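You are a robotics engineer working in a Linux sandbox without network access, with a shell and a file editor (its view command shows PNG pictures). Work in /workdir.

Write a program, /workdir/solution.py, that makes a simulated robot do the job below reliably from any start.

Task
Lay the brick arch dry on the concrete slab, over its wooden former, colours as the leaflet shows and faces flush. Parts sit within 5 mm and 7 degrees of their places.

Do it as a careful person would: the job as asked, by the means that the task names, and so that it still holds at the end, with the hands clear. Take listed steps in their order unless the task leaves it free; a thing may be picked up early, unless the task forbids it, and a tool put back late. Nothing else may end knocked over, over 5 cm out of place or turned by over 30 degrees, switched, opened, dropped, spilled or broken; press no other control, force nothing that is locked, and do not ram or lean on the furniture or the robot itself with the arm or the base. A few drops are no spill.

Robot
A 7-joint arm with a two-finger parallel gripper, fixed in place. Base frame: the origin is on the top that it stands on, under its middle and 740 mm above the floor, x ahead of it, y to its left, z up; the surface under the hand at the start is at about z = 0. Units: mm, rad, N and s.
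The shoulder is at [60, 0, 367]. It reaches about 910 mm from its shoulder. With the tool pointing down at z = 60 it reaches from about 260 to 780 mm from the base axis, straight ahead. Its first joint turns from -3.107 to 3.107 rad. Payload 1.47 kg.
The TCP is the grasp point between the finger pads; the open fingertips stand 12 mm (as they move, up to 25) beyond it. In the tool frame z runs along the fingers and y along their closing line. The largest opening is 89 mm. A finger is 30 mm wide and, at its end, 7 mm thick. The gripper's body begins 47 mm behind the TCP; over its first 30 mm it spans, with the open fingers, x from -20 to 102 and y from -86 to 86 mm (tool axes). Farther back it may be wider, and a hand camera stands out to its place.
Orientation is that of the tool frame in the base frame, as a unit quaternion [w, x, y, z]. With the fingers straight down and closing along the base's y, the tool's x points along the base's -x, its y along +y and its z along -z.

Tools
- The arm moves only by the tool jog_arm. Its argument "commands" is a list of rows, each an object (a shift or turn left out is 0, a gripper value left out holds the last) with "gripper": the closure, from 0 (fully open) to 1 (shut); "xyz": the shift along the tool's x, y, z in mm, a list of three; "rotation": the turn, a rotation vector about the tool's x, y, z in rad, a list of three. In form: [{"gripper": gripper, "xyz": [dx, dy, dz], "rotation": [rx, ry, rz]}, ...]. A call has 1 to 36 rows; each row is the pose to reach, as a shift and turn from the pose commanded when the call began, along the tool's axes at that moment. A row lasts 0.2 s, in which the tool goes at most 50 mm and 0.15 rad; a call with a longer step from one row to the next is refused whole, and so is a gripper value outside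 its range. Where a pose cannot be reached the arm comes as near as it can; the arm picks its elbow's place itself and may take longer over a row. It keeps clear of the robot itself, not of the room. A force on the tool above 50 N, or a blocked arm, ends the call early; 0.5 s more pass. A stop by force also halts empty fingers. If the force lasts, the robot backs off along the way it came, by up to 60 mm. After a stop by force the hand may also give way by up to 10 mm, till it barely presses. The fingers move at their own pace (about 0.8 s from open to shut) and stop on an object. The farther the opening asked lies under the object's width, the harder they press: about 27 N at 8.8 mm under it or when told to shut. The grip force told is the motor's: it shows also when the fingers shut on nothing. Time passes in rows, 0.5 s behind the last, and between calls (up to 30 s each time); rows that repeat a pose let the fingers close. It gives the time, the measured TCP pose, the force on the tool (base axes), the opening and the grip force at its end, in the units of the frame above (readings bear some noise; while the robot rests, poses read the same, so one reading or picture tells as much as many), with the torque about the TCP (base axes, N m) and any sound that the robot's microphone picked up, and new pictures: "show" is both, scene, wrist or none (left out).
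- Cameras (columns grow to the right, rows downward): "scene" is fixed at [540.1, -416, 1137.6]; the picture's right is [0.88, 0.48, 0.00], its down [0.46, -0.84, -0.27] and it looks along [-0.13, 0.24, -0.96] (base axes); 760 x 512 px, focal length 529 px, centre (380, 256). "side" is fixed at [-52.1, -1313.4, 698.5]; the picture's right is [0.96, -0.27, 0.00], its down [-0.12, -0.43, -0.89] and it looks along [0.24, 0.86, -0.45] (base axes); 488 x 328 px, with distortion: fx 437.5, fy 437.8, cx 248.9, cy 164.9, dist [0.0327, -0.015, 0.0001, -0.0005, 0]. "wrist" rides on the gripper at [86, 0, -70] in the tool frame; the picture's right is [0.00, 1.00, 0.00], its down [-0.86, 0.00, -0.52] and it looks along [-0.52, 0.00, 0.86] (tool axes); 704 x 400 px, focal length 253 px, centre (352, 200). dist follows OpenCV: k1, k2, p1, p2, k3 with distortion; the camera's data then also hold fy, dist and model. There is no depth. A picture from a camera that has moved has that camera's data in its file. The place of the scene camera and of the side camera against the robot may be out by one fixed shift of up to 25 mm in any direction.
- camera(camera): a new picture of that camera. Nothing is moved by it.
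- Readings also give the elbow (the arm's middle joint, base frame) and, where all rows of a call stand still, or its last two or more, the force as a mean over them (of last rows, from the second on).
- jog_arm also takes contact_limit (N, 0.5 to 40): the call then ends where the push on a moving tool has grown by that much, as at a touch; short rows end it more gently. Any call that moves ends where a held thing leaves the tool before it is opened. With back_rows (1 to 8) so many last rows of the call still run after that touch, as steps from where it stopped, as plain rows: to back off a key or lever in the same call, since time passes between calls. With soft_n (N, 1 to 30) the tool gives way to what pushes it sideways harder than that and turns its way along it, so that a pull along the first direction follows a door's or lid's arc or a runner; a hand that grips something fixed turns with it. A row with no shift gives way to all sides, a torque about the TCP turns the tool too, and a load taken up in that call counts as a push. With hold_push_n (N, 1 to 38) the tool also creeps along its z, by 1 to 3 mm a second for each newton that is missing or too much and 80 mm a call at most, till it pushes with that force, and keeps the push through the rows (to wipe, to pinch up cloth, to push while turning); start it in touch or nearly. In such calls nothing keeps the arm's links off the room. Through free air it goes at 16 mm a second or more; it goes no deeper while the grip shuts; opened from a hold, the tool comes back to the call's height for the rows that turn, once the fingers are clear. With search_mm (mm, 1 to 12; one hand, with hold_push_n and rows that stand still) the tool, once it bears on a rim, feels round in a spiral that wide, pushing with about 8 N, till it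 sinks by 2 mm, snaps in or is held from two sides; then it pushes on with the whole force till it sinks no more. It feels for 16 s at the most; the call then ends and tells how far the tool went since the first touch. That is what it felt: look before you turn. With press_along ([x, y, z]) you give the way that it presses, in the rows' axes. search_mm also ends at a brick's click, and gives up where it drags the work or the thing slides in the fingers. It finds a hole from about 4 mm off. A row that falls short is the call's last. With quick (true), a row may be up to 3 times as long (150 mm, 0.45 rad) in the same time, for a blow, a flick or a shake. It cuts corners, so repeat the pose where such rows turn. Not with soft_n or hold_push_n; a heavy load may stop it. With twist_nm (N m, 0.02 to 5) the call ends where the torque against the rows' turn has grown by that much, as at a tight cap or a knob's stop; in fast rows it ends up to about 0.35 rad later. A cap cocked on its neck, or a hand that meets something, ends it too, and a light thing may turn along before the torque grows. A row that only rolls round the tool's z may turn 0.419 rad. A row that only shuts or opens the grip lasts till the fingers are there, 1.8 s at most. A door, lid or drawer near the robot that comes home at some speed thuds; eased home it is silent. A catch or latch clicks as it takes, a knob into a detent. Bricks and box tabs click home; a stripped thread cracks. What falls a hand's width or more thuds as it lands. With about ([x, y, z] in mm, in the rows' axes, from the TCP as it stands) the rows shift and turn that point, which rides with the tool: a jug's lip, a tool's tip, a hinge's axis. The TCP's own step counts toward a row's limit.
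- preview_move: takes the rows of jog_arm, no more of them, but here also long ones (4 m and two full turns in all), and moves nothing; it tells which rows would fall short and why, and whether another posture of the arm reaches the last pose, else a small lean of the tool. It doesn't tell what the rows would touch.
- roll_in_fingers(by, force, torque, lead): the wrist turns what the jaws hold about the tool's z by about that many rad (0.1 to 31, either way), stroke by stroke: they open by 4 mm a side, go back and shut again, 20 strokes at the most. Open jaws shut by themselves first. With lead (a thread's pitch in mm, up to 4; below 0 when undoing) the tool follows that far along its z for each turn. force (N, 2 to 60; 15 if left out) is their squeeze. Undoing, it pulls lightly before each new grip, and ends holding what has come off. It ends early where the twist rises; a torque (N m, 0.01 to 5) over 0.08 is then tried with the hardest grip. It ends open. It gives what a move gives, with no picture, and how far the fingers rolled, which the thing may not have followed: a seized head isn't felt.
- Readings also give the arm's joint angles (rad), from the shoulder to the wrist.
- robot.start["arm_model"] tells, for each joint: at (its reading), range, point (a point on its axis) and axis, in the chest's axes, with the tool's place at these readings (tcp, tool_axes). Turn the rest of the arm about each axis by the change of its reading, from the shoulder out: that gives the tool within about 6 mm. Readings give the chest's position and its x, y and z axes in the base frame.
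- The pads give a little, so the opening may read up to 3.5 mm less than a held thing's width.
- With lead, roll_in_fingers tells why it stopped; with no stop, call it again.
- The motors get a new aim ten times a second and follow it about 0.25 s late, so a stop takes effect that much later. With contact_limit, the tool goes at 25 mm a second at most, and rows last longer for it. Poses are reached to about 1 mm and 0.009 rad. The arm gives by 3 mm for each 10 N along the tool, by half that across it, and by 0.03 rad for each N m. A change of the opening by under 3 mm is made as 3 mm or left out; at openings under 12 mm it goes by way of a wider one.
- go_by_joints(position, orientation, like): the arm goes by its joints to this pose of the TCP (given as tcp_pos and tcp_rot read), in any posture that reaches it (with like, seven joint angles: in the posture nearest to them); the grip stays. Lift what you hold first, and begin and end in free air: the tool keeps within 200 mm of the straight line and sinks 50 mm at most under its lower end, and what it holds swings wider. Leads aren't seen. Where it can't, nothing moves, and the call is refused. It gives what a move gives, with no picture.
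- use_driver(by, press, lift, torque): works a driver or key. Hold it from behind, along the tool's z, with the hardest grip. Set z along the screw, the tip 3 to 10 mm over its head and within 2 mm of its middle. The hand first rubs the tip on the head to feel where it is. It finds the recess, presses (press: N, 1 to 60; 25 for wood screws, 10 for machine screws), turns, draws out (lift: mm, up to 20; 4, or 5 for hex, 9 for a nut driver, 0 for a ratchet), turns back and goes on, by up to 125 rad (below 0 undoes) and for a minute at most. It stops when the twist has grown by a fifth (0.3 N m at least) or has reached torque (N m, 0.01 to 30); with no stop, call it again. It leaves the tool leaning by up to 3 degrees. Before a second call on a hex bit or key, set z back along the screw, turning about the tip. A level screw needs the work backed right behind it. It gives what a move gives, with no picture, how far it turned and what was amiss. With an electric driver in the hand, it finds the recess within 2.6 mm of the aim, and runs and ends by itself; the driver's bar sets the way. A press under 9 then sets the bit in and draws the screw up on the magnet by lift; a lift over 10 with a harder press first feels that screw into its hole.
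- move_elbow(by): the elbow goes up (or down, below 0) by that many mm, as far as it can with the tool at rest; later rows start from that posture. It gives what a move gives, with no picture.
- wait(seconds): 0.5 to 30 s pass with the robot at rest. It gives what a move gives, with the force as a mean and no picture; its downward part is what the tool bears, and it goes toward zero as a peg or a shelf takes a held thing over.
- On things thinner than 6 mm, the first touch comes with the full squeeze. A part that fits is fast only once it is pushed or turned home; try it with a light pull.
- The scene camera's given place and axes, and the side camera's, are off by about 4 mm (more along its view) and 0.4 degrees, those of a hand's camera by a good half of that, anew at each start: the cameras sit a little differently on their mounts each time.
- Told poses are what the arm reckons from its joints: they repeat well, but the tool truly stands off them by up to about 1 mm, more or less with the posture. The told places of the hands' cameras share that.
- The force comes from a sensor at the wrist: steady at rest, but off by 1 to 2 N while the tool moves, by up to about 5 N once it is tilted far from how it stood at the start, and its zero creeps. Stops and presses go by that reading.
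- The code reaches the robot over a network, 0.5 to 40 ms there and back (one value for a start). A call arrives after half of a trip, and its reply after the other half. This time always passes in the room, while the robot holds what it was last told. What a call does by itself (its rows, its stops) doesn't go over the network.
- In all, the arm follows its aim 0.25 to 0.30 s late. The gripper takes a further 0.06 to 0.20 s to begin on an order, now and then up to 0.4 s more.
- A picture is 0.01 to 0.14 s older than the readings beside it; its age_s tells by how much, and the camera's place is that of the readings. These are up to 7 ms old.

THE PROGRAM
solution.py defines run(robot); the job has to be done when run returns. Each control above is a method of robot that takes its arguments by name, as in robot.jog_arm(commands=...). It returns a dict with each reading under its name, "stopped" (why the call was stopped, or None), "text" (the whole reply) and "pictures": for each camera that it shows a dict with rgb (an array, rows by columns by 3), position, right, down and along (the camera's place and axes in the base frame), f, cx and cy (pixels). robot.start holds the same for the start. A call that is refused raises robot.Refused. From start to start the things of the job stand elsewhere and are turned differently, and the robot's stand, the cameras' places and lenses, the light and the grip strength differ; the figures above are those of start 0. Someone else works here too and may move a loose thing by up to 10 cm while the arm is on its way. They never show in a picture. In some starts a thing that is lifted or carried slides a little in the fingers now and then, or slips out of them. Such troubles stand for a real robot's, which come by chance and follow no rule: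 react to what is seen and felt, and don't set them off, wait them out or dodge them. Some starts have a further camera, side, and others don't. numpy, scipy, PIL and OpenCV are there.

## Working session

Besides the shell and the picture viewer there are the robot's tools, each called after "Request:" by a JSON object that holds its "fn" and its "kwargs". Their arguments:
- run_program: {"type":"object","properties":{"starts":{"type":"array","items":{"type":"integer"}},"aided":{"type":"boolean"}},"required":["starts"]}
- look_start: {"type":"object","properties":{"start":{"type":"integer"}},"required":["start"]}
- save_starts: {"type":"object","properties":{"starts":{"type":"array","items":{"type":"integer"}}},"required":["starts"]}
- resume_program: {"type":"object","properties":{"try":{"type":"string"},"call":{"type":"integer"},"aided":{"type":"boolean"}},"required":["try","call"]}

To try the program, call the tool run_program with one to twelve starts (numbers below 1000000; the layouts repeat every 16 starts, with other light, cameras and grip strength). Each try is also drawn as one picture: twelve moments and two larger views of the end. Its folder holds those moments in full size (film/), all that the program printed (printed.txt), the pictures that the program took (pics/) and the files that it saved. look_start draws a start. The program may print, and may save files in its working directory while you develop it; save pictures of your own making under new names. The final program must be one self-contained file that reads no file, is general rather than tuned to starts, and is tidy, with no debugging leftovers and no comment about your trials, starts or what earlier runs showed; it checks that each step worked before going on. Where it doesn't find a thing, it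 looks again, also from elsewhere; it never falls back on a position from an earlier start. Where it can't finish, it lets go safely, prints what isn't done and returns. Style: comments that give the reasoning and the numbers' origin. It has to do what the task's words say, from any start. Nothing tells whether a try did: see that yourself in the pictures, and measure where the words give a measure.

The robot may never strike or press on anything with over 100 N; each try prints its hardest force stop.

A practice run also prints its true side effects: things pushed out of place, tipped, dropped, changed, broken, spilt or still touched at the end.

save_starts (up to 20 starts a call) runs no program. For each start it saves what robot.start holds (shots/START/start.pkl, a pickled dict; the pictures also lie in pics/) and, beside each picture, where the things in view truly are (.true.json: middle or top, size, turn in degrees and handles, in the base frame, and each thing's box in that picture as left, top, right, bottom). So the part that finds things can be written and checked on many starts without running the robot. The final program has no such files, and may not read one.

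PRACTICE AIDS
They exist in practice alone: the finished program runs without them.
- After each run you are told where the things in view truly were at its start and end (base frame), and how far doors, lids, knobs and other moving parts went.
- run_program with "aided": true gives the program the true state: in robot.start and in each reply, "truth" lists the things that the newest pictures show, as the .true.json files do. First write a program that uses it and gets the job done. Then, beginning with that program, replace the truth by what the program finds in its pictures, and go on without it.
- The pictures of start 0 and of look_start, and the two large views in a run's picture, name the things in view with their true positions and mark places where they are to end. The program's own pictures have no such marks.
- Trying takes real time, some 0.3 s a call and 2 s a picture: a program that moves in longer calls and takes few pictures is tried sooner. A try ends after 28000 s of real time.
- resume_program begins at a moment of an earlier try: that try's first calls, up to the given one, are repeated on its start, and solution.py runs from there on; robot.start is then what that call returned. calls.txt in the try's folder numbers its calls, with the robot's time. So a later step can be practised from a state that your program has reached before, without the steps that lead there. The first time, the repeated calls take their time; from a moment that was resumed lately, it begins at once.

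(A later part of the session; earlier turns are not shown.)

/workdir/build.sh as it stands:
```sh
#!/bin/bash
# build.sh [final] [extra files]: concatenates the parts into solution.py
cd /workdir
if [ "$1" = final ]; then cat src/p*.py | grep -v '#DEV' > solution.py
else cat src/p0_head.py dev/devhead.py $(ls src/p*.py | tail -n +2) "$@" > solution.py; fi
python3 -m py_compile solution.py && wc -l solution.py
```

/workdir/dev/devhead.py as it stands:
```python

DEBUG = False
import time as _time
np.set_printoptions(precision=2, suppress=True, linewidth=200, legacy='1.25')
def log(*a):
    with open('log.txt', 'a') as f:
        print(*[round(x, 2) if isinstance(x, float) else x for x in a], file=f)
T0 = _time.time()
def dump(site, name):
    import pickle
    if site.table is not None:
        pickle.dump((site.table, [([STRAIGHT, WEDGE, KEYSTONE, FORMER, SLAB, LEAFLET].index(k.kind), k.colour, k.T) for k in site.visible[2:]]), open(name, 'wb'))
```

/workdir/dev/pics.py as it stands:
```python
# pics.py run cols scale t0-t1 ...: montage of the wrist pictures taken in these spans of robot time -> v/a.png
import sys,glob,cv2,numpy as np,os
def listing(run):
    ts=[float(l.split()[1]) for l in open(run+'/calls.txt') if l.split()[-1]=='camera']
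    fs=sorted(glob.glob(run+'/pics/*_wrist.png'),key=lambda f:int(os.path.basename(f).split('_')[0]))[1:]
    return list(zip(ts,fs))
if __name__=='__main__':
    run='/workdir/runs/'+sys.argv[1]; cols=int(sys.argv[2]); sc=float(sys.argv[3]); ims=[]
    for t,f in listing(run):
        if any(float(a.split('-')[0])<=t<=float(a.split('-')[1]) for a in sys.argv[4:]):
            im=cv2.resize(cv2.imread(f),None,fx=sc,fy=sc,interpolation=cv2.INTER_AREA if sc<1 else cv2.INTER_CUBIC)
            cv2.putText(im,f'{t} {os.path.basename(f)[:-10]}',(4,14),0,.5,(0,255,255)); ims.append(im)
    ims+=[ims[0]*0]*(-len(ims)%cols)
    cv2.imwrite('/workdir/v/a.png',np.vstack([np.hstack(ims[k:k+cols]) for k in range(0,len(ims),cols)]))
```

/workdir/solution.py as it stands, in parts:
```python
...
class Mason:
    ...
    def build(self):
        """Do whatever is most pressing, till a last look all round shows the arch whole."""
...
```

Request:
{"fn": "run_program", "kwargs": {"starts": [1515,1516,1517,1518,1519,1523,1524,1527,1528,1531,1533,1535]}}

```text
start 1515: the program ran to its end; ended at 650 s after 489 calls; force stops 0; side effects: none; picture: runs/038_start1515/film.png
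truly, at the start (base frame, mm): wooden former middle [222.0, -183.0, 87.0], turned -81.0 degrees; red straight brick middle [513.0, 408.0, 15.0], turned 77.0 degrees; red straight brick middle [443.0, 237.0, 15.0], turned 169.0 degrees; beige straight brick middle [494.0, -197.0, 15.0], turned -64.0 degrees; beige straight brick middle [401.0, 366.0, 15.0], turned 179.0 degrees; red straight brick middle [399.0, -67.0, 15.0], turned 15.0 degrees; red straight brick middle [486.0, 535.0, 15.0], turned -135.0 degrees; beige wedge brick middle [308.0, -66.0, 20.0], turned 82.0 degrees; beige wedge brick middle [380.0, 494.0, 20.0], turned 75.0 degrees; red wedge brick middle [351.0, -167.0, 20.0], turned 68.0 degrees; red wedge brick middle [323.0, 630.0, 20.0], turned 56.0 degrees; beige wedge brick middle [518.0, -32.0, 33.0], turned 13.0 degrees; beige wedge brick middle [249.0, 464.0, 33.0], turned 70.0 degrees; red wedge brick middle [150.0, 485.0, 33.0], turned 57.0 degrees; red wedge brick middle [205.0, 687.0, 33.0], turned -68.0 degrees; grey keystone middle [153.0, 269.0, 42.0], turned 128.0 degrees
truly, at the end (base frame, mm): wooden former middle [305.0, 211.0, 109.0], turned -90.0 degrees; red straight brick middle [305.0, 332.0, 97.0], turned 90.0 degrees; red straight brick middle [306.0, 332.0, 37.0], turned -91.0 degrees; beige straight brick middle [305.0, 89.0, 67.0], turned -90.0 degrees; beige straight brick middle [306.0, 332.0, 67.0], turned -90.0 degrees; red straight brick middle [306.0, 88.0, 37.0], turned 90.0 degrees; red straight brick middle [305.0, 90.0, 97.0], turned 90.0 degrees; beige wedge brick middle [306.0, 92.0, 132.0], turned 90.0 degrees; beige wedge brick middle [305.0, 328.0, 132.0], turned 90.0 degrees; red wedge brick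 middle [305.0, 108.0, 170.0], turned 90.0 degrees; red wedge brick middle [306.0, 313.0, 170.0], turned 90.0 degrees; beige wedge brick middle [306.0, 134.0, 202.0], turned 90.0 degrees; beige wedge brick middle [306.0, 287.0, 202.0], turned -90.0 degrees; red wedge brick middle [306.0, 252.0, 222.0], turned 90.0 degrees; red wedge brick middle [306.0, 169.0, 222.0], turned 90.0 degrees; grey keystone middle [305.0, 210.0, 239.0], turned -90.0 degrees
The arch is laid.

start 1516: the program ran to its end; ended at 707 s after 516 calls; force stops 0; side effects: none; picture: runs/038_start1516/film.png
truly, at the start (base frame, mm): wooden former middle [163.0, -233.0, 87.0], turned -75.0 degrees; red straight brick middle [485.0, 44.0, 15.0], turned 78.0 degrees; red straight brick middle [469.0, 186.0, 15.0], turned -139.0 degrees; beige straight brick middle [487.0, -88.0, 15.0], turned -95.0 degrees; beige straight brick middle [439.0, 391.0, 15.0], turned 115.0 degrees; red straight brick middle [432.0, -337.0, 15.0], turned -98.0 degrees; red straight brick middle [491.0, 572.0, 15.0], turned -82.0 degrees; beige wedge brick middle [361.0, -177.0, 20.0], turned 101.0 degrees; beige wedge brick middle [268.0, 338.0, 20.0], turned 87.0 degrees; red wedge brick middle [282.0, -288.0, 20.0], turned 63.0 degrees; red wedge brick middle [354.0, 496.0, 20.0], turned 91.0 degrees; beige wedge brick middle [486.0, -195.0, 33.0], turned 40.0 degrees; beige wedge brick middle [331.0, 650.0, 33.0], turned 30.0 degrees; red wedge brick middle [172.0, 512.0, 33.0], turned -166.0 degrees; red wedge brick middle [202.0, 651.0, 33.0], turned -123.0 degrees; grey keystone middle [186.0, 379.0, 42.0], turned -27.0 degrees
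truly, at the end (base frame, mm): wooden former middle [305.0, 111.0, 109.0], turned 90.0 degrees; red straight brick middle [305.0, -11.0, 37.0], turned -90.0 degrees; red straight brick middle [305.0, 233.0, 37.0], turned -90.0 degrees; beige straight brick middle [305.0, -11.0, 67.0], turned 90.0 degrees; beige straight brick middle [305.0, 232.0, 67.0], turned 90.0 degrees; red straight brick middle [305.0, -11.0, 97.0], turned -90.0 degrees; red straight brick middle [305.0, 233.0, 97.0], turned 90.0 degrees; beige wedge brick middle [305.0, 228.0, 132.0], turned -90.0 degrees; beige wedge brick middle [305.0, 34.0, 201.0], turned -90.0 degrees; red wedge brick middle [304.0, 8.0, 170.0], turned 90.0 degrees; red wedge brick middle [305.0, 213.0, 170.0], turned 90.0 degrees; beige wedge brick middle [305.0, -8.0, 132.0], turned -90.0 degrees; beige wedge brick middle [305.0, 187.0, 202.0], turned 90.0 degrees; red wedge brick middle [305.0, 152.0, 222.0], turned 90.0 degrees; red wedge brick middle [306.0, 69.0, 222.0], turned 90.0 degrees; grey keystone middle [305.0, 109.0, 239.0], turned 90.0 degrees
The arch is laid.

start 1517: the program ran to its end; ended at 724 s after 531 calls; force stops 0; side effects: none; picture: runs/038_start1517/film.png
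truly, at the start (base frame, mm): wooden former middle [390.0, -156.0, 87.0], turned -139.0 degrees; red straight brick middle [514.0, -156.0, 15.0], turned 127.0 degrees; red straight brick middle [412.0, 162.0, 15.0], turned 94.0 degrees; beige straight brick middle [448.0, -244.0, 15.0], turned 176.0 degrees; beige straight brick middle [613.0, -31.0, 15.0], turned 88.0 degrees; red straight brick middle [101.0, -417.0, 15.0], turned 127.0 degrees; red straight brick middle [762.0, 407.0, 15.0], turned -73.0 degrees; beige wedge brick middle [210.0, -113.0, 20.0], turned 69.0 degrees; beige wedge brick middle [641.0, 95.0, 20.0], turned 66.0 degrees; red wedge brick middle [146.0, -263.0, 20.0], turned 61.0 degrees; red wedge brick middle [705.0, 331.0, 20.0], turned 43.0 degrees; beige wedge brick middle [307.0, -340.0, 33.0], turned 79.0 degrees; beige wedge brick middle [503.0, 210.0, 33.0], turned 89.0 degrees; red wedge brick middle [533.0, 310.0, 33.0], turned 118.0 degrees; red wedge brick middle [670.0, 212.0, 33.0], turned -80.0 degrees; grey keystone middle [775.0, 199.0, 42.0], turned -136.0 degrees
truly, at the end (base frame, mm): wooden former middle [435.0, 4.0, 109.0], turned 45.0 degrees; red straight brick middle [351.0, -81.0, 37.0], turned 45.0 degrees; red straight brick middle [350.0, -81.0, 97.0], turned 45.0 degrees; beige straight brick middle [350.0, -82.0, 67.0], turned 45.0 degrees; beige straight brick middle [521.0, 90.0, 67.0], turned -135.0 degrees; red straight brick middle [521.0, 90.0, 37.0], turned -135.0 degrees; red straight brick middle [522.0, 89.0, 97.0], turned -135.0 degrees; beige wedge brick middle [354.0, -79.0, 132.0], turned 45.0 degrees; beige wedge brick middle [518.0, 86.0, 132.0], turned 45.0 degrees; red wedge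 brick middle [363.0, -68.0, 171.0], turned 45.0 degrees; red wedge brick middle [508.0, 77.0, 171.0], turned 45.0 degrees; beige wedge brick middle [382.0, -50.0, 202.0], turned -135.0 degrees; beige wedge brick middle [490.0, 58.0, 202.0], turned -135.0 degrees; red wedge brick middle [464.0, 33.0, 223.0], turned -135.0 degrees; red wedge brick middle [407.0, -25.0, 223.0], turned -135.0 degrees; grey keystone middle [436.0, 4.0, 239.0], turned 45.0 degrees
The arch is laid.

start 1518: the program ran to its end; ended at 848 s after 613 calls; force stops 0; side effects: none; picture: runs/038_start1518/film.png
truly, at the start (base frame, mm): wooden former middle [411.0, -91.0, 87.0], turned -89.0 degrees; red straight brick middle [491.0, 260.0, 15.0], turned 152.0 degrees; red straight brick middle [164.0, 251.0, 15.0], turned 170.0 degrees; beige straight brick middle [401.0, 96.0, 15.0], turned 98.0 degrees; beige straight brick middle [490.0, 140.0, 15.0], turned -63.0 degrees; red straight brick middle [463.0, -287.0, 15.0], turned 62.0 degrees; red straight brick middle [474.0, 370.0, 15.0], turned -19.0 degrees; beige wedge brick middle [263.0, -17.0, 20.0], turned 59.0 degrees; beige wedge brick middle [383.0, 433.0, 20.0], turned 73.0 degrees; red wedge brick middle [234.0, -209.0, 20.0], turned 58.0 degrees; red wedge brick middle [406.0, 618.0, 20.0], turned 89.0 degrees; beige wedge brick middle [500.0, -113.0, 33.0], turned 111.0 degrees; beige wedge brick middle [476.0, 502.0, 33.0], turned 30.0 degrees; red wedge brick middle [138.0, 344.0, 33.0], turned 21.0 degrees; red wedge brick middle [276.0, 496.0, 33.0], turned 102.0 degrees; grey keystone middle [168.0, 713.0, 42.0], turned 143.0 degrees
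truly, at the end (base frame, mm): wooden former middle [306.0, 210.0, 109.0], turned 90.0 degrees; red straight brick middle [306.0, 331.0, 97.0], turned 90.0 degrees; red straight brick middle [305.0, 89.0, 97.0], turned -90.0 degrees; beige straight brick middle [305.0, 89.0, 67.0], turned 90.0 degrees; beige straight brick middle [305.0, 332.0, 67.0], turned 90.0 degrees; red straight brick middle [305.0, 89.0, 37.0], turned -90.0 degrees; red straight brick middle [305.0, 332.0, 37.0], turned 90.0 degrees; beige wedge brick middle [304.0, 93.0, 132.0], turned 90.0 degrees; beige wedge brick middle [305.0, 328.0, 132.0], turned 90.0 degrees; red wedge brick middle [306.0, 108.0, 171.0], turned 90.0 degrees; red wedge brick middle [306.0, 313.0, 170.0], turned 90.0 degrees; beige wedge brick middle [306.0, 287.0, 202.0], turned 90.0 degrees; beige wedge brick middle [306.0, 134.0, 202.0], turned 90.0 degrees; red wedge brick middle [305.0, 251.0, 222.0], turned 90.0 degrees; red wedge brick middle [305.0, 169.0, 223.0], turned 90.0 degrees; grey keystone middle [305.0, 211.0, 239.0], turned 90.0 degrees
The red straight brick has slipped out of the fingers.
A grasp has come to nothing.
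The beige wedge brick is no longer where it was on the table.
The beige wedge brick has slipped out of the fingers.
The arch is laid.

start 1519: the program ran to its end; ended at 726 s after 519 calls; force stops 0; side effects: none; picture: runs/038_start1519/film.png
truly, at the start (base frame, mm): wooden former middle [150.0, -479.0, 87.0], turned 26.0 degrees; red straight brick middle [405.0, -174.0, 15.0], turned -78.0 degrees; red straight brick middle [528.0, -161.0, 15.0], turned -82.0 degrees; beige straight brick middle [310.0, -303.0, 15.0], turned -56.0 degrees; beige straight brick middle [611.0, -32.0, 15.0], turned -2.0 degrees; red straight brick middle [273.0, -391.0, 15.0], turned 28.0 degrees; red straight brick middle [664.0, 58.0, 15.0], turned -47.0 degrees; beige wedge brick middle [136.0, -236.0, 20.0], turned 74.0 degrees; beige wedge brick middle [571.0, 128.0, 20.0], turned 27.0 degrees; red wedge brick middle [118.0, -369.0, 20.0], turned 45.0 degrees; red wedge brick middle [714.0, 170.0, 20.0], turned 73.0 degrees; beige wedge brick middle [-57.0, -287.0, 33.0], turned -75.0 degrees; beige wedge brick middle [716.0, -14.0, 33.0], turned -41.0 degrees; red wedge brick middle [474.0, 233.0, 33.0], turned -98.0 degrees; red wedge brick middle [804.0, 145.0, 33.0], turned 47.0 degrees; grey keystone middle [616.0, 270.0, 42.0], turned 10.0 degrees
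truly, at the end (base frame, mm): wooden former middle [364.0, -67.0, 109.0], turned -135.0 degrees; red straight brick middle [278.0, -153.0, 37.0], turned -135.0 degrees; red straight brick middle [450.0, 18.0, 37.0], turned 45.0 degrees; beige straight brick middle [278.0, -153.0, 67.0], turned 45.0 degrees; beige straight brick middle [449.0, 18.0, 67.0], turned 45.0 degrees; red straight brick middle [278.0, -153.0, 97.0], turned 45.0 degrees; red straight brick middle [450.0, 19.0, 97.0], turned -135.0 degrees; beige wedge brick middle [281.0, -150.0, 132.0], turned 45.0 degrees; beige wedge brick middle [448.0, 15.0, 132.0], turned 45.0 degrees; red wedge brick middle [292.0, -140.0, 170.0], turned 45.0 degrees; red wedge brick middle [335.0, -96.0, 222.0], turned -135.0 degrees; beige wedge brick middle [310.0, -121.0, 202.0], turned -135.0 degrees; beige wedge brick middle [418.0, -13.0, 202.0], turned 45.0 degrees; red wedge brick middle [437.0, 6.0, 171.0], turned 45.0 degrees; red wedge brick middle [393.0, -39.0, 223.0], turned 45.0 degrees; grey keystone middle [364.0, -67.0, 239.0], turned -135.0 degrees
The arch is laid.

start 1523: the program ran to its end; ended at 711 s after 507 calls; force stops 0; side effects: none; picture: runs/038_start1523/film.png
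truly, at the start (base frame, mm): wooden former middle [163.0, -195.0, 87.0], turned 40.0 degrees; red straight brick middle [445.0, -152.0, 15.0], turned -48.0 degrees; red straight brick middle [509.0, -49.0, 15.0], turned -141.0 degrees; beige straight brick middle [433.0, -270.0, 15.0], turned 156.0 degrees; beige straight brick middle [650.0, 54.0, 15.0], turned 151.0 degrees; red straight brick middle [298.0, -279.0, 15.0], turned -135.0 degrees; red straight brick middle [615.0, -103.0, 15.0], turned 47.0 degrees; beige wedge brick middle [258.0, -204.0, 20.0], turned 43.0 degrees; beige wedge brick middle [564.0, 215.0, 20.0], turned 78.0 degrees; red wedge brick middle [201.0, -329.0, 20.0], turned 30.0 degrees; red wedge brick middle [674.0, 260.0, 20.0], turned 37.0 degrees; beige wedge brick middle [280.0, -409.0, 33.0], turned -19.0 degrees; beige wedge brick middle [797.0, 203.0, 33.0], turned 48.0 degrees; red wedge brick middle [330.0, 119.0, 33.0], turned -55.0 degrees; red wedge brick middle [384.0, 195.0, 33.0], turned 142.0 degrees; grey keystone middle [793.0, 87.0, 42.0], turned -114.0 degrees
truly, at the end (base frame, mm): wooden former middle [435.0, 4.0, 109.0], turned 45.0 degrees; red straight brick middle [349.0, -82.0, 37.0], turned -135.0 degrees; red straight brick middle [349.0, -83.0, 97.0], turned -135.0 degrees; beige straight brick middle [349.0, -84.0, 67.0], turned 45.0 degrees; beige straight brick middle [521.0, 90.0, 67.0], turned -135.0 degrees; red straight brick middle [521.0, 90.0, 97.0], turned -135.0 degrees; red straight brick middle [521.0, 90.0, 37.0], turned -135.0 degrees; beige wedge brick middle [352.0, -80.0, 132.0], turned 45.0 degrees; beige wedge brick middle [518.0, 87.0, 132.0], turned 45.0 degrees; red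 wedge brick middle [362.0, -69.0, 170.0], turned 45.0 degrees; red wedge brick middle [507.0, 77.0, 170.0], turned 45.0 degrees; beige wedge brick middle [381.0, -50.0, 202.0], turned 45.0 degrees; beige wedge brick middle [489.0, 58.0, 202.0], turned 45.0 degrees; red wedge brick middle [464.0, 33.0, 222.0], turned -135.0 degrees; red wedge brick middle [406.0, -26.0, 222.0], turned -135.0 degrees; grey keystone middle [435.0, 2.0, 239.0], turned 45.0 degrees
The arch is laid.

start 1524: the program ran to its end; ended at 807 s after 582 calls; force stops 0; side effects: none; picture: runs/038_start1524/film.png
truly, at the start (base frame, mm): wooden former middle [211.0, -198.0, 50.0], turned 43.0 degrees; red straight brick middle [575.0, -74.0, 15.0], turned 51.0 degrees; red straight brick middle [430.0, -204.0, 15.0], turned 103.0 degrees; beige straight brick middle [312.0, 64.0, 15.0], turned 45.0 degrees; beige straight brick middle [697.0, -11.0, 15.0], turned 131.0 degrees; red straight brick middle [196.0, -366.0, 15.0], turned -148.0 degrees; red straight brick middle [758.0, 70.0, 15.0], turned -2.0 degrees; beige wedge brick middle [304.0, -231.0, 20.0], turned 57.0 degrees; beige wedge brick middle [587.0, 222.0, 20.0], turned 50.0 degrees; red wedge brick middle [143.0, -305.0, 20.0], turned 48.0 degrees; red wedge brick middle [688.0, 334.0, 20.0], turned 60.0 degrees; beige wedge brick middle [260.0, -446.0, 33.0], turned 172.0 degrees; beige wedge brick middle [695.0, 150.0, 33.0], turned 12.0 degrees; red wedge brick middle [529.0, 306.0, 33.0], turned -148.0 degrees; red wedge brick middle [318.0, 177.0, 33.0], turned 176.0 degrees; grey keystone middle [696.0, 468.0, 42.0], turned -47.0 degrees
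truly, at the end (base frame, mm): wooden former middle [435.0, 3.0, 109.0], turned 45.0 degrees; red straight brick middle [521.0, 90.0, 97.0], turned 45.0 degrees; red straight brick middle [349.0, -82.0, 37.0], turned 45.0 degrees; beige straight brick middle [349.0, -81.0, 67.0], turned -135.0 degrees; beige straight brick middle [521.0, 90.0, 67.0], turned -135.0 degrees; red straight brick middle [349.0, -82.0, 97.0], turned -135.0 degrees; red straight brick middle [520.0, 89.0, 37.0], turned -135.0 degrees; beige wedge brick middle [352.0, -80.0, 132.0], turned 45.0 degrees; beige wedge brick middle [518.0, 86.0, 132.0], turned 45.0 degrees; red wedge brick middle [362.0, -70.0, 170.0], turned 45.0 degrees; red wedge brick middle [405.0, -26.0, 222.0], turned -135.0 degrees; beige wedge brick middle [381.0, -51.0, 202.0], turned 45.0 degrees; beige wedge brick middle [488.0, 58.0, 202.0], turned 45.0 degrees; red wedge brick middle [464.0, 32.0, 223.0], turned 45.0 degrees; red wedge brick middle [507.0, 76.0, 170.0], turned -135.0 degrees; grey keystone middle [435.0, 4.0, 239.0], turned -135.0 degrees
The red straight brick has slipped out of the fingers.
The arch is laid.

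start 1527: the program ran to its end; ended at 773 s after 574 calls; force stops 0; side effects: none; picture: runs/038_start1527/film.png
truly, at the start (base frame, mm): wooden former middle [194.0, -248.0, 87.0], turned -73.0 degrees; red straight brick middle [204.0, 213.0, 15.0], turned -166.0 degrees; red straight brick middle [103.0, 252.0, 15.0], turned -167.0 degrees; beige straight brick middle [436.0, 147.0, 15.0], turned -103.0 degrees; beige straight brick middle [423.0, 616.0, 15.0], turned 26.0 degrees; red straight brick middle [477.0, -47.0, 15.0], turned 173.0 degrees; red straight brick middle [205.0, 458.0, 15.0], turned -69.0 degrees; beige wedge brick middle [257.0, -60.0, 20.0], turned 106.0 degrees; beige wedge brick middle [435.0, 388.0, 20.0], turned 69.0 degrees; red wedge brick middle [416.0, -200.0, 20.0], turned 94.0 degrees; red wedge brick middle [331.0, 578.0, 20.0], turned 91.0 degrees; beige wedge brick middle [384.0, -76.0, 33.0], turned 106.0 degrees; beige wedge brick middle [354.0, 411.0, 33.0], turned -98.0 degrees; red wedge brick middle [404.0, 490.0, 33.0], turned 86.0 degrees; red wedge brick middle [494.0, 498.0, 33.0], turned -111.0 degrees; grey keystone middle [396.0, 713.0, 42.0], turned 2.0 degrees
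truly, at the end (base frame, mm): wooden former middle [304.0, 210.0, 109.0], turned 90.0 degrees; red straight brick middle [305.0, 332.0, 97.0], turned -90.0 degrees; red straight brick middle [305.0, 89.0, 97.0], turned 90.0 degrees; beige straight brick middle [305.0, 89.0, 67.0], turned -90.0 degrees; beige straight brick middle [305.0, 331.0, 67.0], turned -90.0 degrees; red straight brick middle [304.0, 89.0, 37.0], turned 90.0 degrees; red straight brick middle [305.0, 332.0, 37.0], turned -90.0 degrees; beige wedge brick middle [305.0, 328.0, 132.0], turned -90.0 degrees; beige wedge brick middle [304.0, 134.0, 202.0], turned -90.0 degrees; red wedge brick middle [305.0, 107.0, 170.0], turned 90.0 degrees; red wedge brick middle [305.0, 313.0, 170.0], turned 90.0 degrees; beige wedge brick middle [305.0, 93.0, 132.0], turned -90.0 degrees; beige wedge brick middle [304.0, 287.0, 201.0], turned 90.0 degrees; red wedge brick middle [305.0, 252.0, 222.0], turned -90.0 degrees; red wedge brick middle [305.0, 169.0, 223.0], turned 90.0 degrees; grey keystone middle [305.0, 210.0, 239.0], turned -90.0 degrees
The arch is laid.

start 1528: the program ran to its end; ended at 782 s after 565 calls; force stops 0; side effects: none; picture: runs/038_start1528/film.png
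truly, at the start (base frame, mm): wooden former middle [216.0, -206.0, 87.0], turned -92.0 degrees; red straight brick middle [471.0, 183.0, 15.0], turned 99.0 degrees; red straight brick middle [453.0, 332.0, 15.0], turned 78.0 degrees; beige straight brick middle [420.0, 34.0, 15.0], turned 173.0 degrees; beige straight brick middle [506.0, 685.0, 15.0], turned 96.0 degrees; red straight brick middle [452.0, -105.0, 15.0], turned 129.0 degrees; red straight brick middle [210.0, 472.0, 15.0], turned 21.0 degrees; beige wedge brick middle [206.0, 33.0, 20.0], turned 84.0 degrees; beige wedge brick middle [349.0, 489.0, 20.0], turned 54.0 degrees; red wedge brick middle [322.0, -122.0, 20.0], turned 102.0 degrees; red wedge brick middle [373.0, 608.0, 20.0], turned 92.0 degrees; beige wedge brick middle [392.0, 114.0, 33.0], turned 21.0 degrees; beige wedge brick middle [454.0, 502.0, 33.0], turned -123.0 degrees; red wedge brick middle [154.0, 265.0, 33.0], turned 78.0 degrees; red wedge brick middle [412.0, 726.0, 33.0], turned -172.0 degrees; grey keystone middle [213.0, 615.0, 42.0], turned 98.0 degrees
truly, at the end (base frame, mm): wooden former middle [305.0, 211.0, 109.0], turned -90.0 degrees; red straight brick middle [306.0, 90.0, 37.0], turned -90.0 degrees; red straight brick middle [305.0, 331.0, 37.0], turned -90.0 degrees; beige straight brick middle [306.0, 91.0, 67.0], turned 90.0 degrees; beige straight brick middle [306.0, 332.0, 67.0], turned -90.0 degrees; red straight brick middle [306.0, 88.0, 97.0], turned -90.0 degrees; red straight brick middle [305.0, 331.0, 97.0], turned 90.0 degrees; beige wedge brick middle [306.0, 93.0, 132.0], turned 91.0 degrees; beige wedge brick middle [306.0, 328.0, 132.0], turned 90.0 degrees; red wedge brick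 middle [306.0, 108.0, 170.0], turned 90.0 degrees; red wedge brick middle [306.0, 313.0, 171.0], turned 90.0 degrees; beige wedge brick middle [306.0, 134.0, 202.0], turned 90.0 degrees; beige wedge brick middle [305.0, 287.0, 202.0], turned -90.0 degrees; red wedge brick middle [306.0, 250.0, 223.0], turned -90.0 degrees; red wedge brick middle [306.0, 169.0, 222.0], turned -90.0 degrees; grey keystone middle [306.0, 209.0, 239.0], turned 90.0 degrees
A grasp has come to nothing.
The red straight brick is no longer where it was on the table.
The grey keystone is no longer where it was on the table.
The arch is laid.

start 1531: the program ran to its end; ended at 746 s after 532 calls; force stops 0; side effects: none; picture: runs/038_start1531/film.png
truly, at the start (base frame, mm): wooden former middle [222.0, -183.0, 87.0], turned -81.0 degrees; red straight brick middle [513.0, 408.0, 15.0], turned 77.0 degrees; red straight brick middle [443.0, 237.0, 15.0], turned 169.0 degrees; beige straight brick middle [494.0, -197.0, 15.0], turned -64.0 degrees; beige straight brick middle [401.0, 366.0, 15.0], turned 179.0 degrees; red straight brick middle [399.0, -67.0, 15.0], turned 15.0 degrees; red straight brick middle [486.0, 535.0, 15.0], turned -135.0 degrees; beige wedge brick middle [308.0, -66.0, 20.0], turned 82.0 degrees; beige wedge brick middle [380.0, 494.0, 20.0], turned 75.0 degrees; red wedge brick middle [351.0, -167.0, 20.0], turned 68.0 degrees; red wedge brick middle [323.0, 630.0, 20.0], turned 56.0 degrees; beige wedge brick middle [518.0, -32.0, 33.0], turned 13.0 degrees; beige wedge brick middle [249.0, 464.0, 33.0], turned 70.0 degrees; red wedge brick middle [150.0, 485.0, 33.0], turned 57.0 degrees; red wedge brick middle [205.0,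 687.0, 33.0], turned -68.0 degrees; grey keystone middle [153.0, 269.0, 42.0], turned 128.0 degrees
truly, at the end (base frame, mm): wooden former middle [305.0, 210.0, 109.0], turned -90.0 degrees; red straight brick middle [305.0, 331.0, 97.0], turned -90.0 degrees; red straight brick middle [306.0, 332.0, 37.0], turned -90.0 degrees; beige straight brick middle [305.0, 89.0, 67.0], turned -90.0 degrees; beige straight brick middle [305.0, 332.0, 67.0], turned -90.0 degrees; red straight brick middle [305.0, 88.0, 37.0], turned 90.0 degrees; red straight brick middle [305.0, 88.0, 97.0], turned 90.0 degrees; beige wedge brick middle [304.0, 93.0, 132.0], turned 90.0 degrees; beige wedge brick middle [305.0, 328.0, 132.0], turned 90.0 degrees; red wedge brick middle [306.0, 108.0, 170.0], turned 90.0 degrees; red wedge brick middle [305.0, 313.0, 170.0], turned 90.0 degrees; beige wedge brick middle [305.0, 134.0, 202.0], turned -90.0 degrees; beige wedge brick middle [305.0, 287.0, 202.0], turned -90.0 degrees; red wedge brick middle [305.0, 252.0, 222.0], turned -90.0 degrees; red wedge brick middle [304.0, 169.0, 222.0], turned 90.0 degrees; grey keystone middle [305.0, 211.0, 239.0], turned 90.0 degrees
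The beige straight brick has slipped out of the fingers.
A grasp has come to nothing.
The beige straight brick is no longer where it was on the table.
The arch is laid.

start 1533: the program ran to its end; ended at 1397 s after 1046 calls; force stops 0; side effects: none; picture: runs/038_start1533/film.png
truly, at the start (base frame, mm): wooden former middle [390.0, -156.0, 87.0], turned -139.0 degrees; red straight brick middle [514.0, -156.0, 15.0], turned 127.0 degrees; red straight brick middle [412.0, 162.0, 15.0], turned 94.0 degrees; beige straight brick middle [448.0, -244.0, 15.0], turned 176.0 degrees; beige straight brick middle [613.0, -31.0, 15.0], turned 88.0 degrees; red straight brick middle [101.0, -417.0, 15.0], turned 127.0 degrees; red straight brick middle [762.0, 407.0, 15.0], turned -73.0 degrees; beige wedge brick middle [210.0, -113.0, 20.0], turned 69.0 degrees; beige wedge brick middle [641.0, 95.0, 20.0], turned 66.0 degrees; red wedge brick middle [146.0, -263.0, 20.0], turned 61.0 degrees; red wedge brick middle [705.0, 331.0, 20.0], turned 43.0 degrees; beige wedge brick middle [307.0, -340.0, 33.0], turned 79.0 degrees; beige wedge brick middle [503.0, 210.0, 33.0], turned 89.0 degrees; red wedge brick middle [533.0, 310.0, 33.0], turned 118.0 degrees; red wedge brick middle [670.0, 212.0, 33.0], turned -80.0 degrees; grey keystone middle [775.0, 199.0, 42.0], turned -136.0 degrees
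truly, at the end (base frame, mm): wooden former middle [435.0, 3.0, 109.0], turned 45.0 degrees; red straight brick middle [348.0, -83.0, 37.0], turned 45.0 degrees; red straight brick middle [348.0, -82.0, 97.0], turned 45.0 degrees; beige straight brick middle [349.0, -82.0, 67.0], turned 45.0 degrees; beige straight brick middle [522.0, 90.0, 67.0], turned 45.0 degrees; red straight brick middle [521.0, 90.0, 37.0], turned -135.0 degrees; red straight brick middle [521.0, 90.0, 97.0], turned -135.0 degrees; beige wedge brick middle [352.0, -80.0, 132.0], turned 45.0 degrees; beige wedge brick middle [519.0, 87.0, 132.0], turned 45.0 degrees; red wedge brick middle [362.0, -69.0, 171.0], turned 45.0 degrees; red wedge brick middle [507.0, 76.0, 170.0], turned 45.0 degrees; beige wedge brick middle [381.0, -51.0, 202.0], turned 45.0 degrees; beige wedge brick middle [489.0, 58.0, 201.0], turned -135.0 degrees; red wedge brick middle [464.0, 33.0, 222.0], turned -135.0 degrees; red wedge brick middle [406.0, -26.0, 222.0], turned -135.0 degrees; grey keystone middle [436.0, 5.0, 239.0], turned 45.0 degrees
A grasp has come to nothing.
The beige straight brick is no longer where it was on the table.
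The grey keystone has touched something short of its seat.
The red wedge brick is taken off the slab.
The beige wedge brick is taken off the slab.
The grey keystone is no longer where it was on the table.
The red wedge brick is taken off the slab.
The beige wedge brick is taken off the slab.
The red straight brick is taken off the slab.
The arch is laid.

start 1535: the program ran to its end; ended at 701 s after 506 calls; force stops 0; side effects: none; picture: runs/038_start1535/film.png
truly, at the start (base frame, mm): wooden former middle [150.0, -479.0, 87.0], turned 26.0 degrees; red straight brick middle [405.0, -174.0, 15.0], turned -78.0 degrees; red straight brick middle [528.0, -161.0, 15.0], turned -82.0 degrees; beige straight brick middle [310.0, -303.0, 15.0], turned -56.0 degrees; beige straight brick middle [611.0, -32.0, 15.0], turned -2.0 degrees; red straight brick middle [273.0, -391.0, 15.0], turned 28.0 degrees; red straight brick middle [664.0, 58.0, 15.0], turned -47.0 degrees; beige wedge brick middle [136.0, -236.0, 20.0], turned 74.0 degrees; beige wedge brick middle [571.0, 128.0, 20.0], turned 27.0 degrees; red wedge brick middle [118.0, -369.0, 20.0], turned 45.0 degrees; red wedge brick middle [714.0, 170.0, 20.0], turned 73.0 degrees; beige wedge brick middle [-57.0, -287.0, 33.0], turned -75.0 degrees; beige wedge brick middle [716.0, -14.0, 33.0], turned -41.0 degrees; red wedge brick middle [474.0, 233.0, 33.0], turned -98.0 degrees; red wedge brick middle [804.0, 145.0, 33.0], turned 47.0 degrees; grey keystone middle [616.0, 270.0, 42.0], turned 10.0 degrees
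truly, at the end (base frame, mm): wooden former middle [363.0, -67.0, 109.0], turned -135.0 degrees; red straight brick middle [278.0, -152.0, 37.0], turned -135.0 degrees; red straight brick middle [451.0, 20.0, 37.0], turned 45.0 degrees; beige straight brick middle [279.0, -152.0, 67.0], turned -135.0 degrees; beige straight brick middle [451.0, 19.0, 67.0], turned 45.0 degrees; red straight brick middle [279.0, -152.0, 97.0], turned 45.0 degrees; red straight brick middle [451.0, 20.0, 97.0], turned 45.0 degrees; beige wedge brick middle [282.0, -150.0, 132.0], turned 45.0 degrees; beige wedge brick middle [448.0, 17.0, 132.0], turned 45.0 degrees; red wedge brick middle [291.0, -140.0, 171.0], turned 45.0 degrees; red wedge brick middle [337.0, -94.0, 224.0], turned -135.0 degrees; beige wedge brick middle [310.0, -121.0, 202.0], turned -135.0 degrees; beige wedge brick middle [417.0, -12.0, 201.0], turned 45.0 degrees; red wedge brick middle [437.0, 6.0, 170.0], turned 45.0 degrees; red wedge brick middle [393.0, -37.0, 222.0], turned 45.0 degrees; grey keystone middle [365.0, -66.0, 239.0], turned 45.0 degrees
The arch is laid.
```

```bash
cd /workdir
python3 dev/summ.py '038_*' 30 | cut -c1-420; grep -n "MOVE 15 grey" runs/038_start1533/log.txt | cut -c1-150
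```

```text
038_start1515 moves 16 real 782 worst (1.8, 1.7) 1@158:slide(3mm,0d,m0.96) 3@226:slide(8mm,1d,m0.97) 4@260:slide(4mm,0d,m0.96) 6@324:slide(8mm,0d,m0.94) 15@650:ARCH 5
038_start1516 moves 17 real 828 worst (3.3, 4.4) 12@552:aside 15@707:ARCH 2
038_start1517 moves 18 real 851 worst (2.3, 4.3) 0@126:aside 6@374:aside 9@493:slid 15@724:ARCH 4
038_start1518 moves 22 real 946 worst (2.5, 1.3) 4@270:aside 6@372:aside 6@406:found16 11@574:MISHAP 11@578:gone 11@578:found16 12@654:found16 12@654:ARCH 12@691:aside 15@848:ARCH 10
038_start1519 moves 17 real 825 worst (1.7, 1.5) -@70:found15 12@539:REFUSED 14@636:aside 15@726:ARCH 4
038_start1523 moves 18 real 855 worst (2.1, 2.7) 6@336:aside 15@658:aside 15@711:ARCH 3
038_start1524 moves 20 real 928 worst (1.7, 1.1) 2@193:aside 4@286:slid 6@374:found16 13@628:slide(3mm,0d,m0.97) 14@678:aside 14@702:slide(25mm,0d,m0.96) 14@702:cannot 14@721:aside 15@776:slide(4mm,0d,m0.96) 15@807:ARCH 10
038_start1527 moves 20 real 903 worst (2.5, 2.0) 0@128:aside 0@162:aside 0@198:slide(28mm,2d,m0.96) 0@211:aside 10@573:slid 15@743:slide(5mm,0d,m0.97) 15@773:ARCH 7
038_start1528 moves 20 real 903 worst (2.5, 1.4) 0@128:aside 0@151:slide(3mm,0d,m0.95) 0@163:aside 0@191:slide(29mm,1d,m0.9) 6@386:MISHAP 6@390:gone 6@390:found16 11@557:gone 11@557:found15 11@599:found16 14@683:slide(3mm,3d,m0.93) 14@694:aside 15@782:ARCH 13
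038_start1531 moves 18 real 849 worst (2.7, 1.7) 3@247:found16 3@247:ARCH 3@261:MISHAP 3@264:gone 3@264:found16 5@357:slid 12@593:REFUSED 15@746:ARCH 8
038_start1533 moves 31 real 1492 worst (3.1, 1.8) 0@131:aside 0@155:slide(5mm,0d,m0.87) 3@260:MISHAP 3@263:gone 3@263:found15 3@290:found16 6@420:slide(4mm,1d,m0.96) 6@432:aside 9@553:slid 9@557:slide(3mm,5d,m0.96) 9@560:slid 9@563:slide(3mm,4d,m0.97) 9@567:slid 9@570:slide(4mm,6d,m0.95) 12@675:slid 12@678:slide(3mm,4d,m0.87) 12@682:slid 12@685:slide(2mm,6d,m0.85) 12@690:slid 12@693:slide(2mm,7d,m0.9) 12@713:aside 13
038_start1535 moves 17 real 814 worst (2.7, 1.8) 12@517:REFUSED 14@611:aside 15@701:ARCH 3
669:MOVE 15 grey keystone [775.11 200.28  46.34] -> [435.53   4.14 240.98] cost 0.36 w 50.0 lean 10 10 real 4787.63
1121:MOVE 15 grey keystone [ 264.67 -328.71   46.53] -> [435.53   4.14 240.98] cost 0.28 w 50.0 lean 0 0 real 5275.71
```

```bash
cd /workdir; awk 'NR>=425 && NR<=480' runs/038_start1533/log.txt | grep -v "jog" | cut -c1-150 | head -40; echo ...; awk 'NR>=669 && NR<=1125' runs/038_start1533/log.txt | grep -E "MOVE|outcome|ARCH|  at |slid\?|held|doubt|LAID" | cut -c1-230 | head -60; python3 dev/pics.py 038_start1533 4 0.6 547-572 670-694
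```

```text
  held [ 1.38 -0.05  3.36] [-0.16  4.24  0.04] match 0.97
  slid? [0.15 0.52] match 0.96 0.97
  drift [ 2.01 -0.21  0.86] [ 0.06  0.39 -0.53] 0.97
  slid? [3.83 5.63] match 0.94 0.8
  outcome slid
  held [ 0.92 -0.02  3.61] [-0.12  5.64  0.03] match 0.95
  held [ 0.05 -0.1   0.07] [ 0.33 -0.48  0.11] match 0.96
  slid? [0.24 0.77] match 0.96 0.96
  drift [ 2.06 -0.27  0.74] [ 0.03  0.45 -0.69] 0.97
  slid? [3.58 3.47] match 0.88 0.82
  drift [2.04 0.07 1.19] [ 0.03  0.18 -1.32] 0.94
  at [ 1.88 -0.19  1.32] 0.18 F [-0.2 -0.9  1.1]
  outcome seated
  refit red wedge brick [359.31 -71.12 168.98] moved [-0.81  0.24 -2.15] 1.77 match 0.96 False
  drift [-0.58  0.11 -0.09] [ 0.08 -0.07 -0.73] 0.97
  LAID [(9, array([ 2.88, -0.95, -0.74]), 1.9)]
MOVE 10 red wedge brick [708.19 334.47  20.75] -> [509.62  78.41 169.93] cost 0.73 w 50.0 lean 10 30 real 4572.51
  refit red wedge brick [707.59 334.62  20.58] moved [-0.6   0.15 -0.17] 0.09 match 0.93 True
  held [-1.86  0.21  1.35] [0.06 0.46 0.06] match 0.97
  slid? [0.09 0.1 ] match 0.97 0.97
  drift [-1.08 -0.05 -0.08] [-0.02 -0.02 -0.88] 0.87
  slid? [0.65 0.12] match 0.97 0.96
  drift [-0.62 -0.03 -0.14] [ 0.02 -0.04  0.6 ] 0.86
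  at [-1.01 -0.87  0.01] 0.27 F [ 0.5 -0.2  0.2]
  outcome seated
...
MOVE 15 grey keystone [775.11 200.28  46.34] -> [435.53   4.14 240.98] cost 0.36 w 50.0 lean 10 10 real 4787.63
  held [-1.09 -0.07  6.89] [ 0.01 -0.4  -0.05] match 0.97
  held [-0.05 -0.04  0.01] [-0.04 -0.01 -0.03] match 0.96
  slid? [0.61 0.17] match 0.95 0.95
  slid? [1.02 0.29] match 0.93 0.93
  at [0.12 0.76 6.52] 0.33 F [1.7 1.3 1. ]
  slid? [1.   0.27] match 0.93 0.94
  at [0.09 0.53 5.83] 0.38 F [1.7 1.4 0.1]
  slid? [1.   0.28] match 0.93 0.93
  at [-0.84  0.05  5.09] 0.18 F [ 0.8 -0.3  0.2]
  slid? [0.99 0.3 ] match 0.93 0.94
  at [-1.94  1.99  7.08] 0.21 F [2.  1.1 0.5]
  slid? [0.97 0.31] match 0.93 0.94
  at [-2.64  1.99  8.78] 0.21 F [2.  1.1 0.6]
  slid? [0.97 0.31] match 0.93 0.94
  outcome blocked
  held [-0.01  0.02  0.01] [-0.01  0.    0.02] match 0.97
  held [ 0.38  0.11 -0.91] [-0.07 -0.27 -0.02] match 0.89
  outcome seated
  LAID []
  ARCH [[0.6, 0.2], [1.0, 0.9], [3.5, 1.7], [0.6, 1.8], [3.1, 1.7], [1.8, 0.5], [3.9, 1.0], [0.5, 0.6], [3.9, 1.1], [1.4, 1.5], [2.8, 0.4], [0.7, 0.9], [2.8, 1.3], [1.0, 1.0], [2.7, 1.0], [423.7, 76.1]]
MOVE 10 red wedge brick [466.74  35.29 222.8 ] -> [662.   296.    36.09] cost 0.41 w 50.0 lean 10 10 real 4884.92
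  held [ 0.06  0.19 -1.07] [ 0.25  0.58 -0.07] match 0.96
  outcome seated
  LAID []
  ARCH [[0.6, 0.2], [1.0, 0.9], [3.5, 1.7], [0.6, 1.8], [3.1, 1.7], [1.8, 0.5], [3.9, 1.0], [0.5, 0.6], [3.9, 1.1], [1.4, 1.5], [2.8, 0.4], [0.7, 0.9], [2.8, 1.3], [1.0, 1.0], [83.6, 40.6], [423.7, 76.1]]
MOVE 10 beige wedge brick [492.67  61.09 202.39] -> [ 112.   -379.     36.09] cost 0.72 w 50.0 lean 19 20 real 4930.98
  doubt red straight brick [522.47  92.7   94.28] [0.   0.   0.67 0.  ]
  held [-1.24  0.49 -0.7 ] [-0.38 -3.86 -0.01] match 0.79
  outcome seated
  LAID []
  ARCH [[0.6, 0.2], [1.0, 0.9], [3.5, 1.7], [0.6, 1.8], [3.1, 1.7], [1.8, 0.5], [3.9, 1.0], [0.5, 0.6], [3.9, 1.1], [1.4, 1.5], [2.8, 0.4], [0.7, 0.9], [84.1, 39.4], [1.0, 1.0], [83.6, 40.6], [421.7, 77.3]]
MOVE 10 red wedge brick [511.13  80.78 170.02] -> [612.   -54.    20.93] cost 0.34 w 50.0 lean 10 10 real 4981.93
  held [ 1.32  0.55 -1.28] [ 0.75  1.05 -0.37] match 0.97
  outcome seated
  LAID []
  ARCH [[0.6, 0.2], [1.0, 0.9], [3.5, 1.7], [0.6, 1.8], [3.1, 1.7], [2.5, 0.6], [3.9, 1.0], [0.5, 0.6], [3.9, 1.1], [1.4, 1.5], [156.7, 80.6], [0.7, 0.9], [84.1, 39.4], [1.0, 1.0], [83.6, 40.6], [421.7, 77.3]]
MOVE 10 beige wedge brick [522.16  91.66 131.25] -> [562.   271.    20.93] cost 0.24 w 50.0 lean 1 0 real 5029.21
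  held [-0.2  -0.12 -0.39] [ 0.27 -0.18 -0.  ] match 0.96
  outcome seated
  LAID []
  ARCH [[0.6, 0.2], [1.0, 0.9], [3.5, 1.7], [0.6, 1.8], [3.1, 1.7], [2.5, 0.6], [3.9, 1.0], [0.5, 0.6], [210.4, 119.2], [1.4, 1.5], [156.7, 80.6], [0.7, 0.9], [156.4, 79.2], [1.0, 1.0], [83.6, 40.6], [421.7, 77.3]]
MOVE 10 red straight brick [522.47  92.7   94.28] -> [ 512. -154.   15.] cost 0.82 w 50.0 lean 1 0 real 5071.51
  held [ 0.26 -0.16 -0.49] [ 0.44  0.24 -0.45] match 0.95
  outcome seated
  LAID []
  ARCH [[0.6, 0.2], [1.0, 0.9], [1.5, 1.6], [0.6, 1.8], [3.1, 1.7], [2.5, 0.6], [60.5, 1.6], [0.5, 0.6], [210.4, 119.2], [1.4, 1.5], [156.7, 80.6], [0.7, 0.9], [156.4, 79.2], [1.0, 1.0], [83.6, 40.6], [421.7, 77.3]]
MOVE 10 red straight brick [ 513.21 -152.43   14.69] -> [520.59  89.33  94.4 ] cost 0.81 w 50.0 lean 0 0 real 5118.09
  held [-1.88 -0.04  2.27] [0.11 0.26 0.12] match 0.96
  slid? [0.21 0.43] match 0.97 0.97
  slid? [0.29 0.28] match 0.96 0.96
  at [ 0.27 -0.51  0.27] 0.42 F [ 0.2 -0.5  0.9]
  outcome seated
  LAID [(6, array([-0.33, -0.67,  0.06]), 0.7)]
MOVE 11 beige wedge brick [562.02 270.15  20.46] -> [519.81  88.6  130.42] cost 0.31 w 50.0 lean 0 0 real 5146.75
  held [-0.61  0.29  1.1 ] [ 0.14 -0.09 -0.06] match 0.96
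  slid? [0.06 0.12] match 0.97 0.97
  slid? [0.08 0.08] match 0.97 0.97
  at [-0.35  0.47  0.98] 0.24 F [ 0.4 -0.5  1.4]
  outcome seated
```

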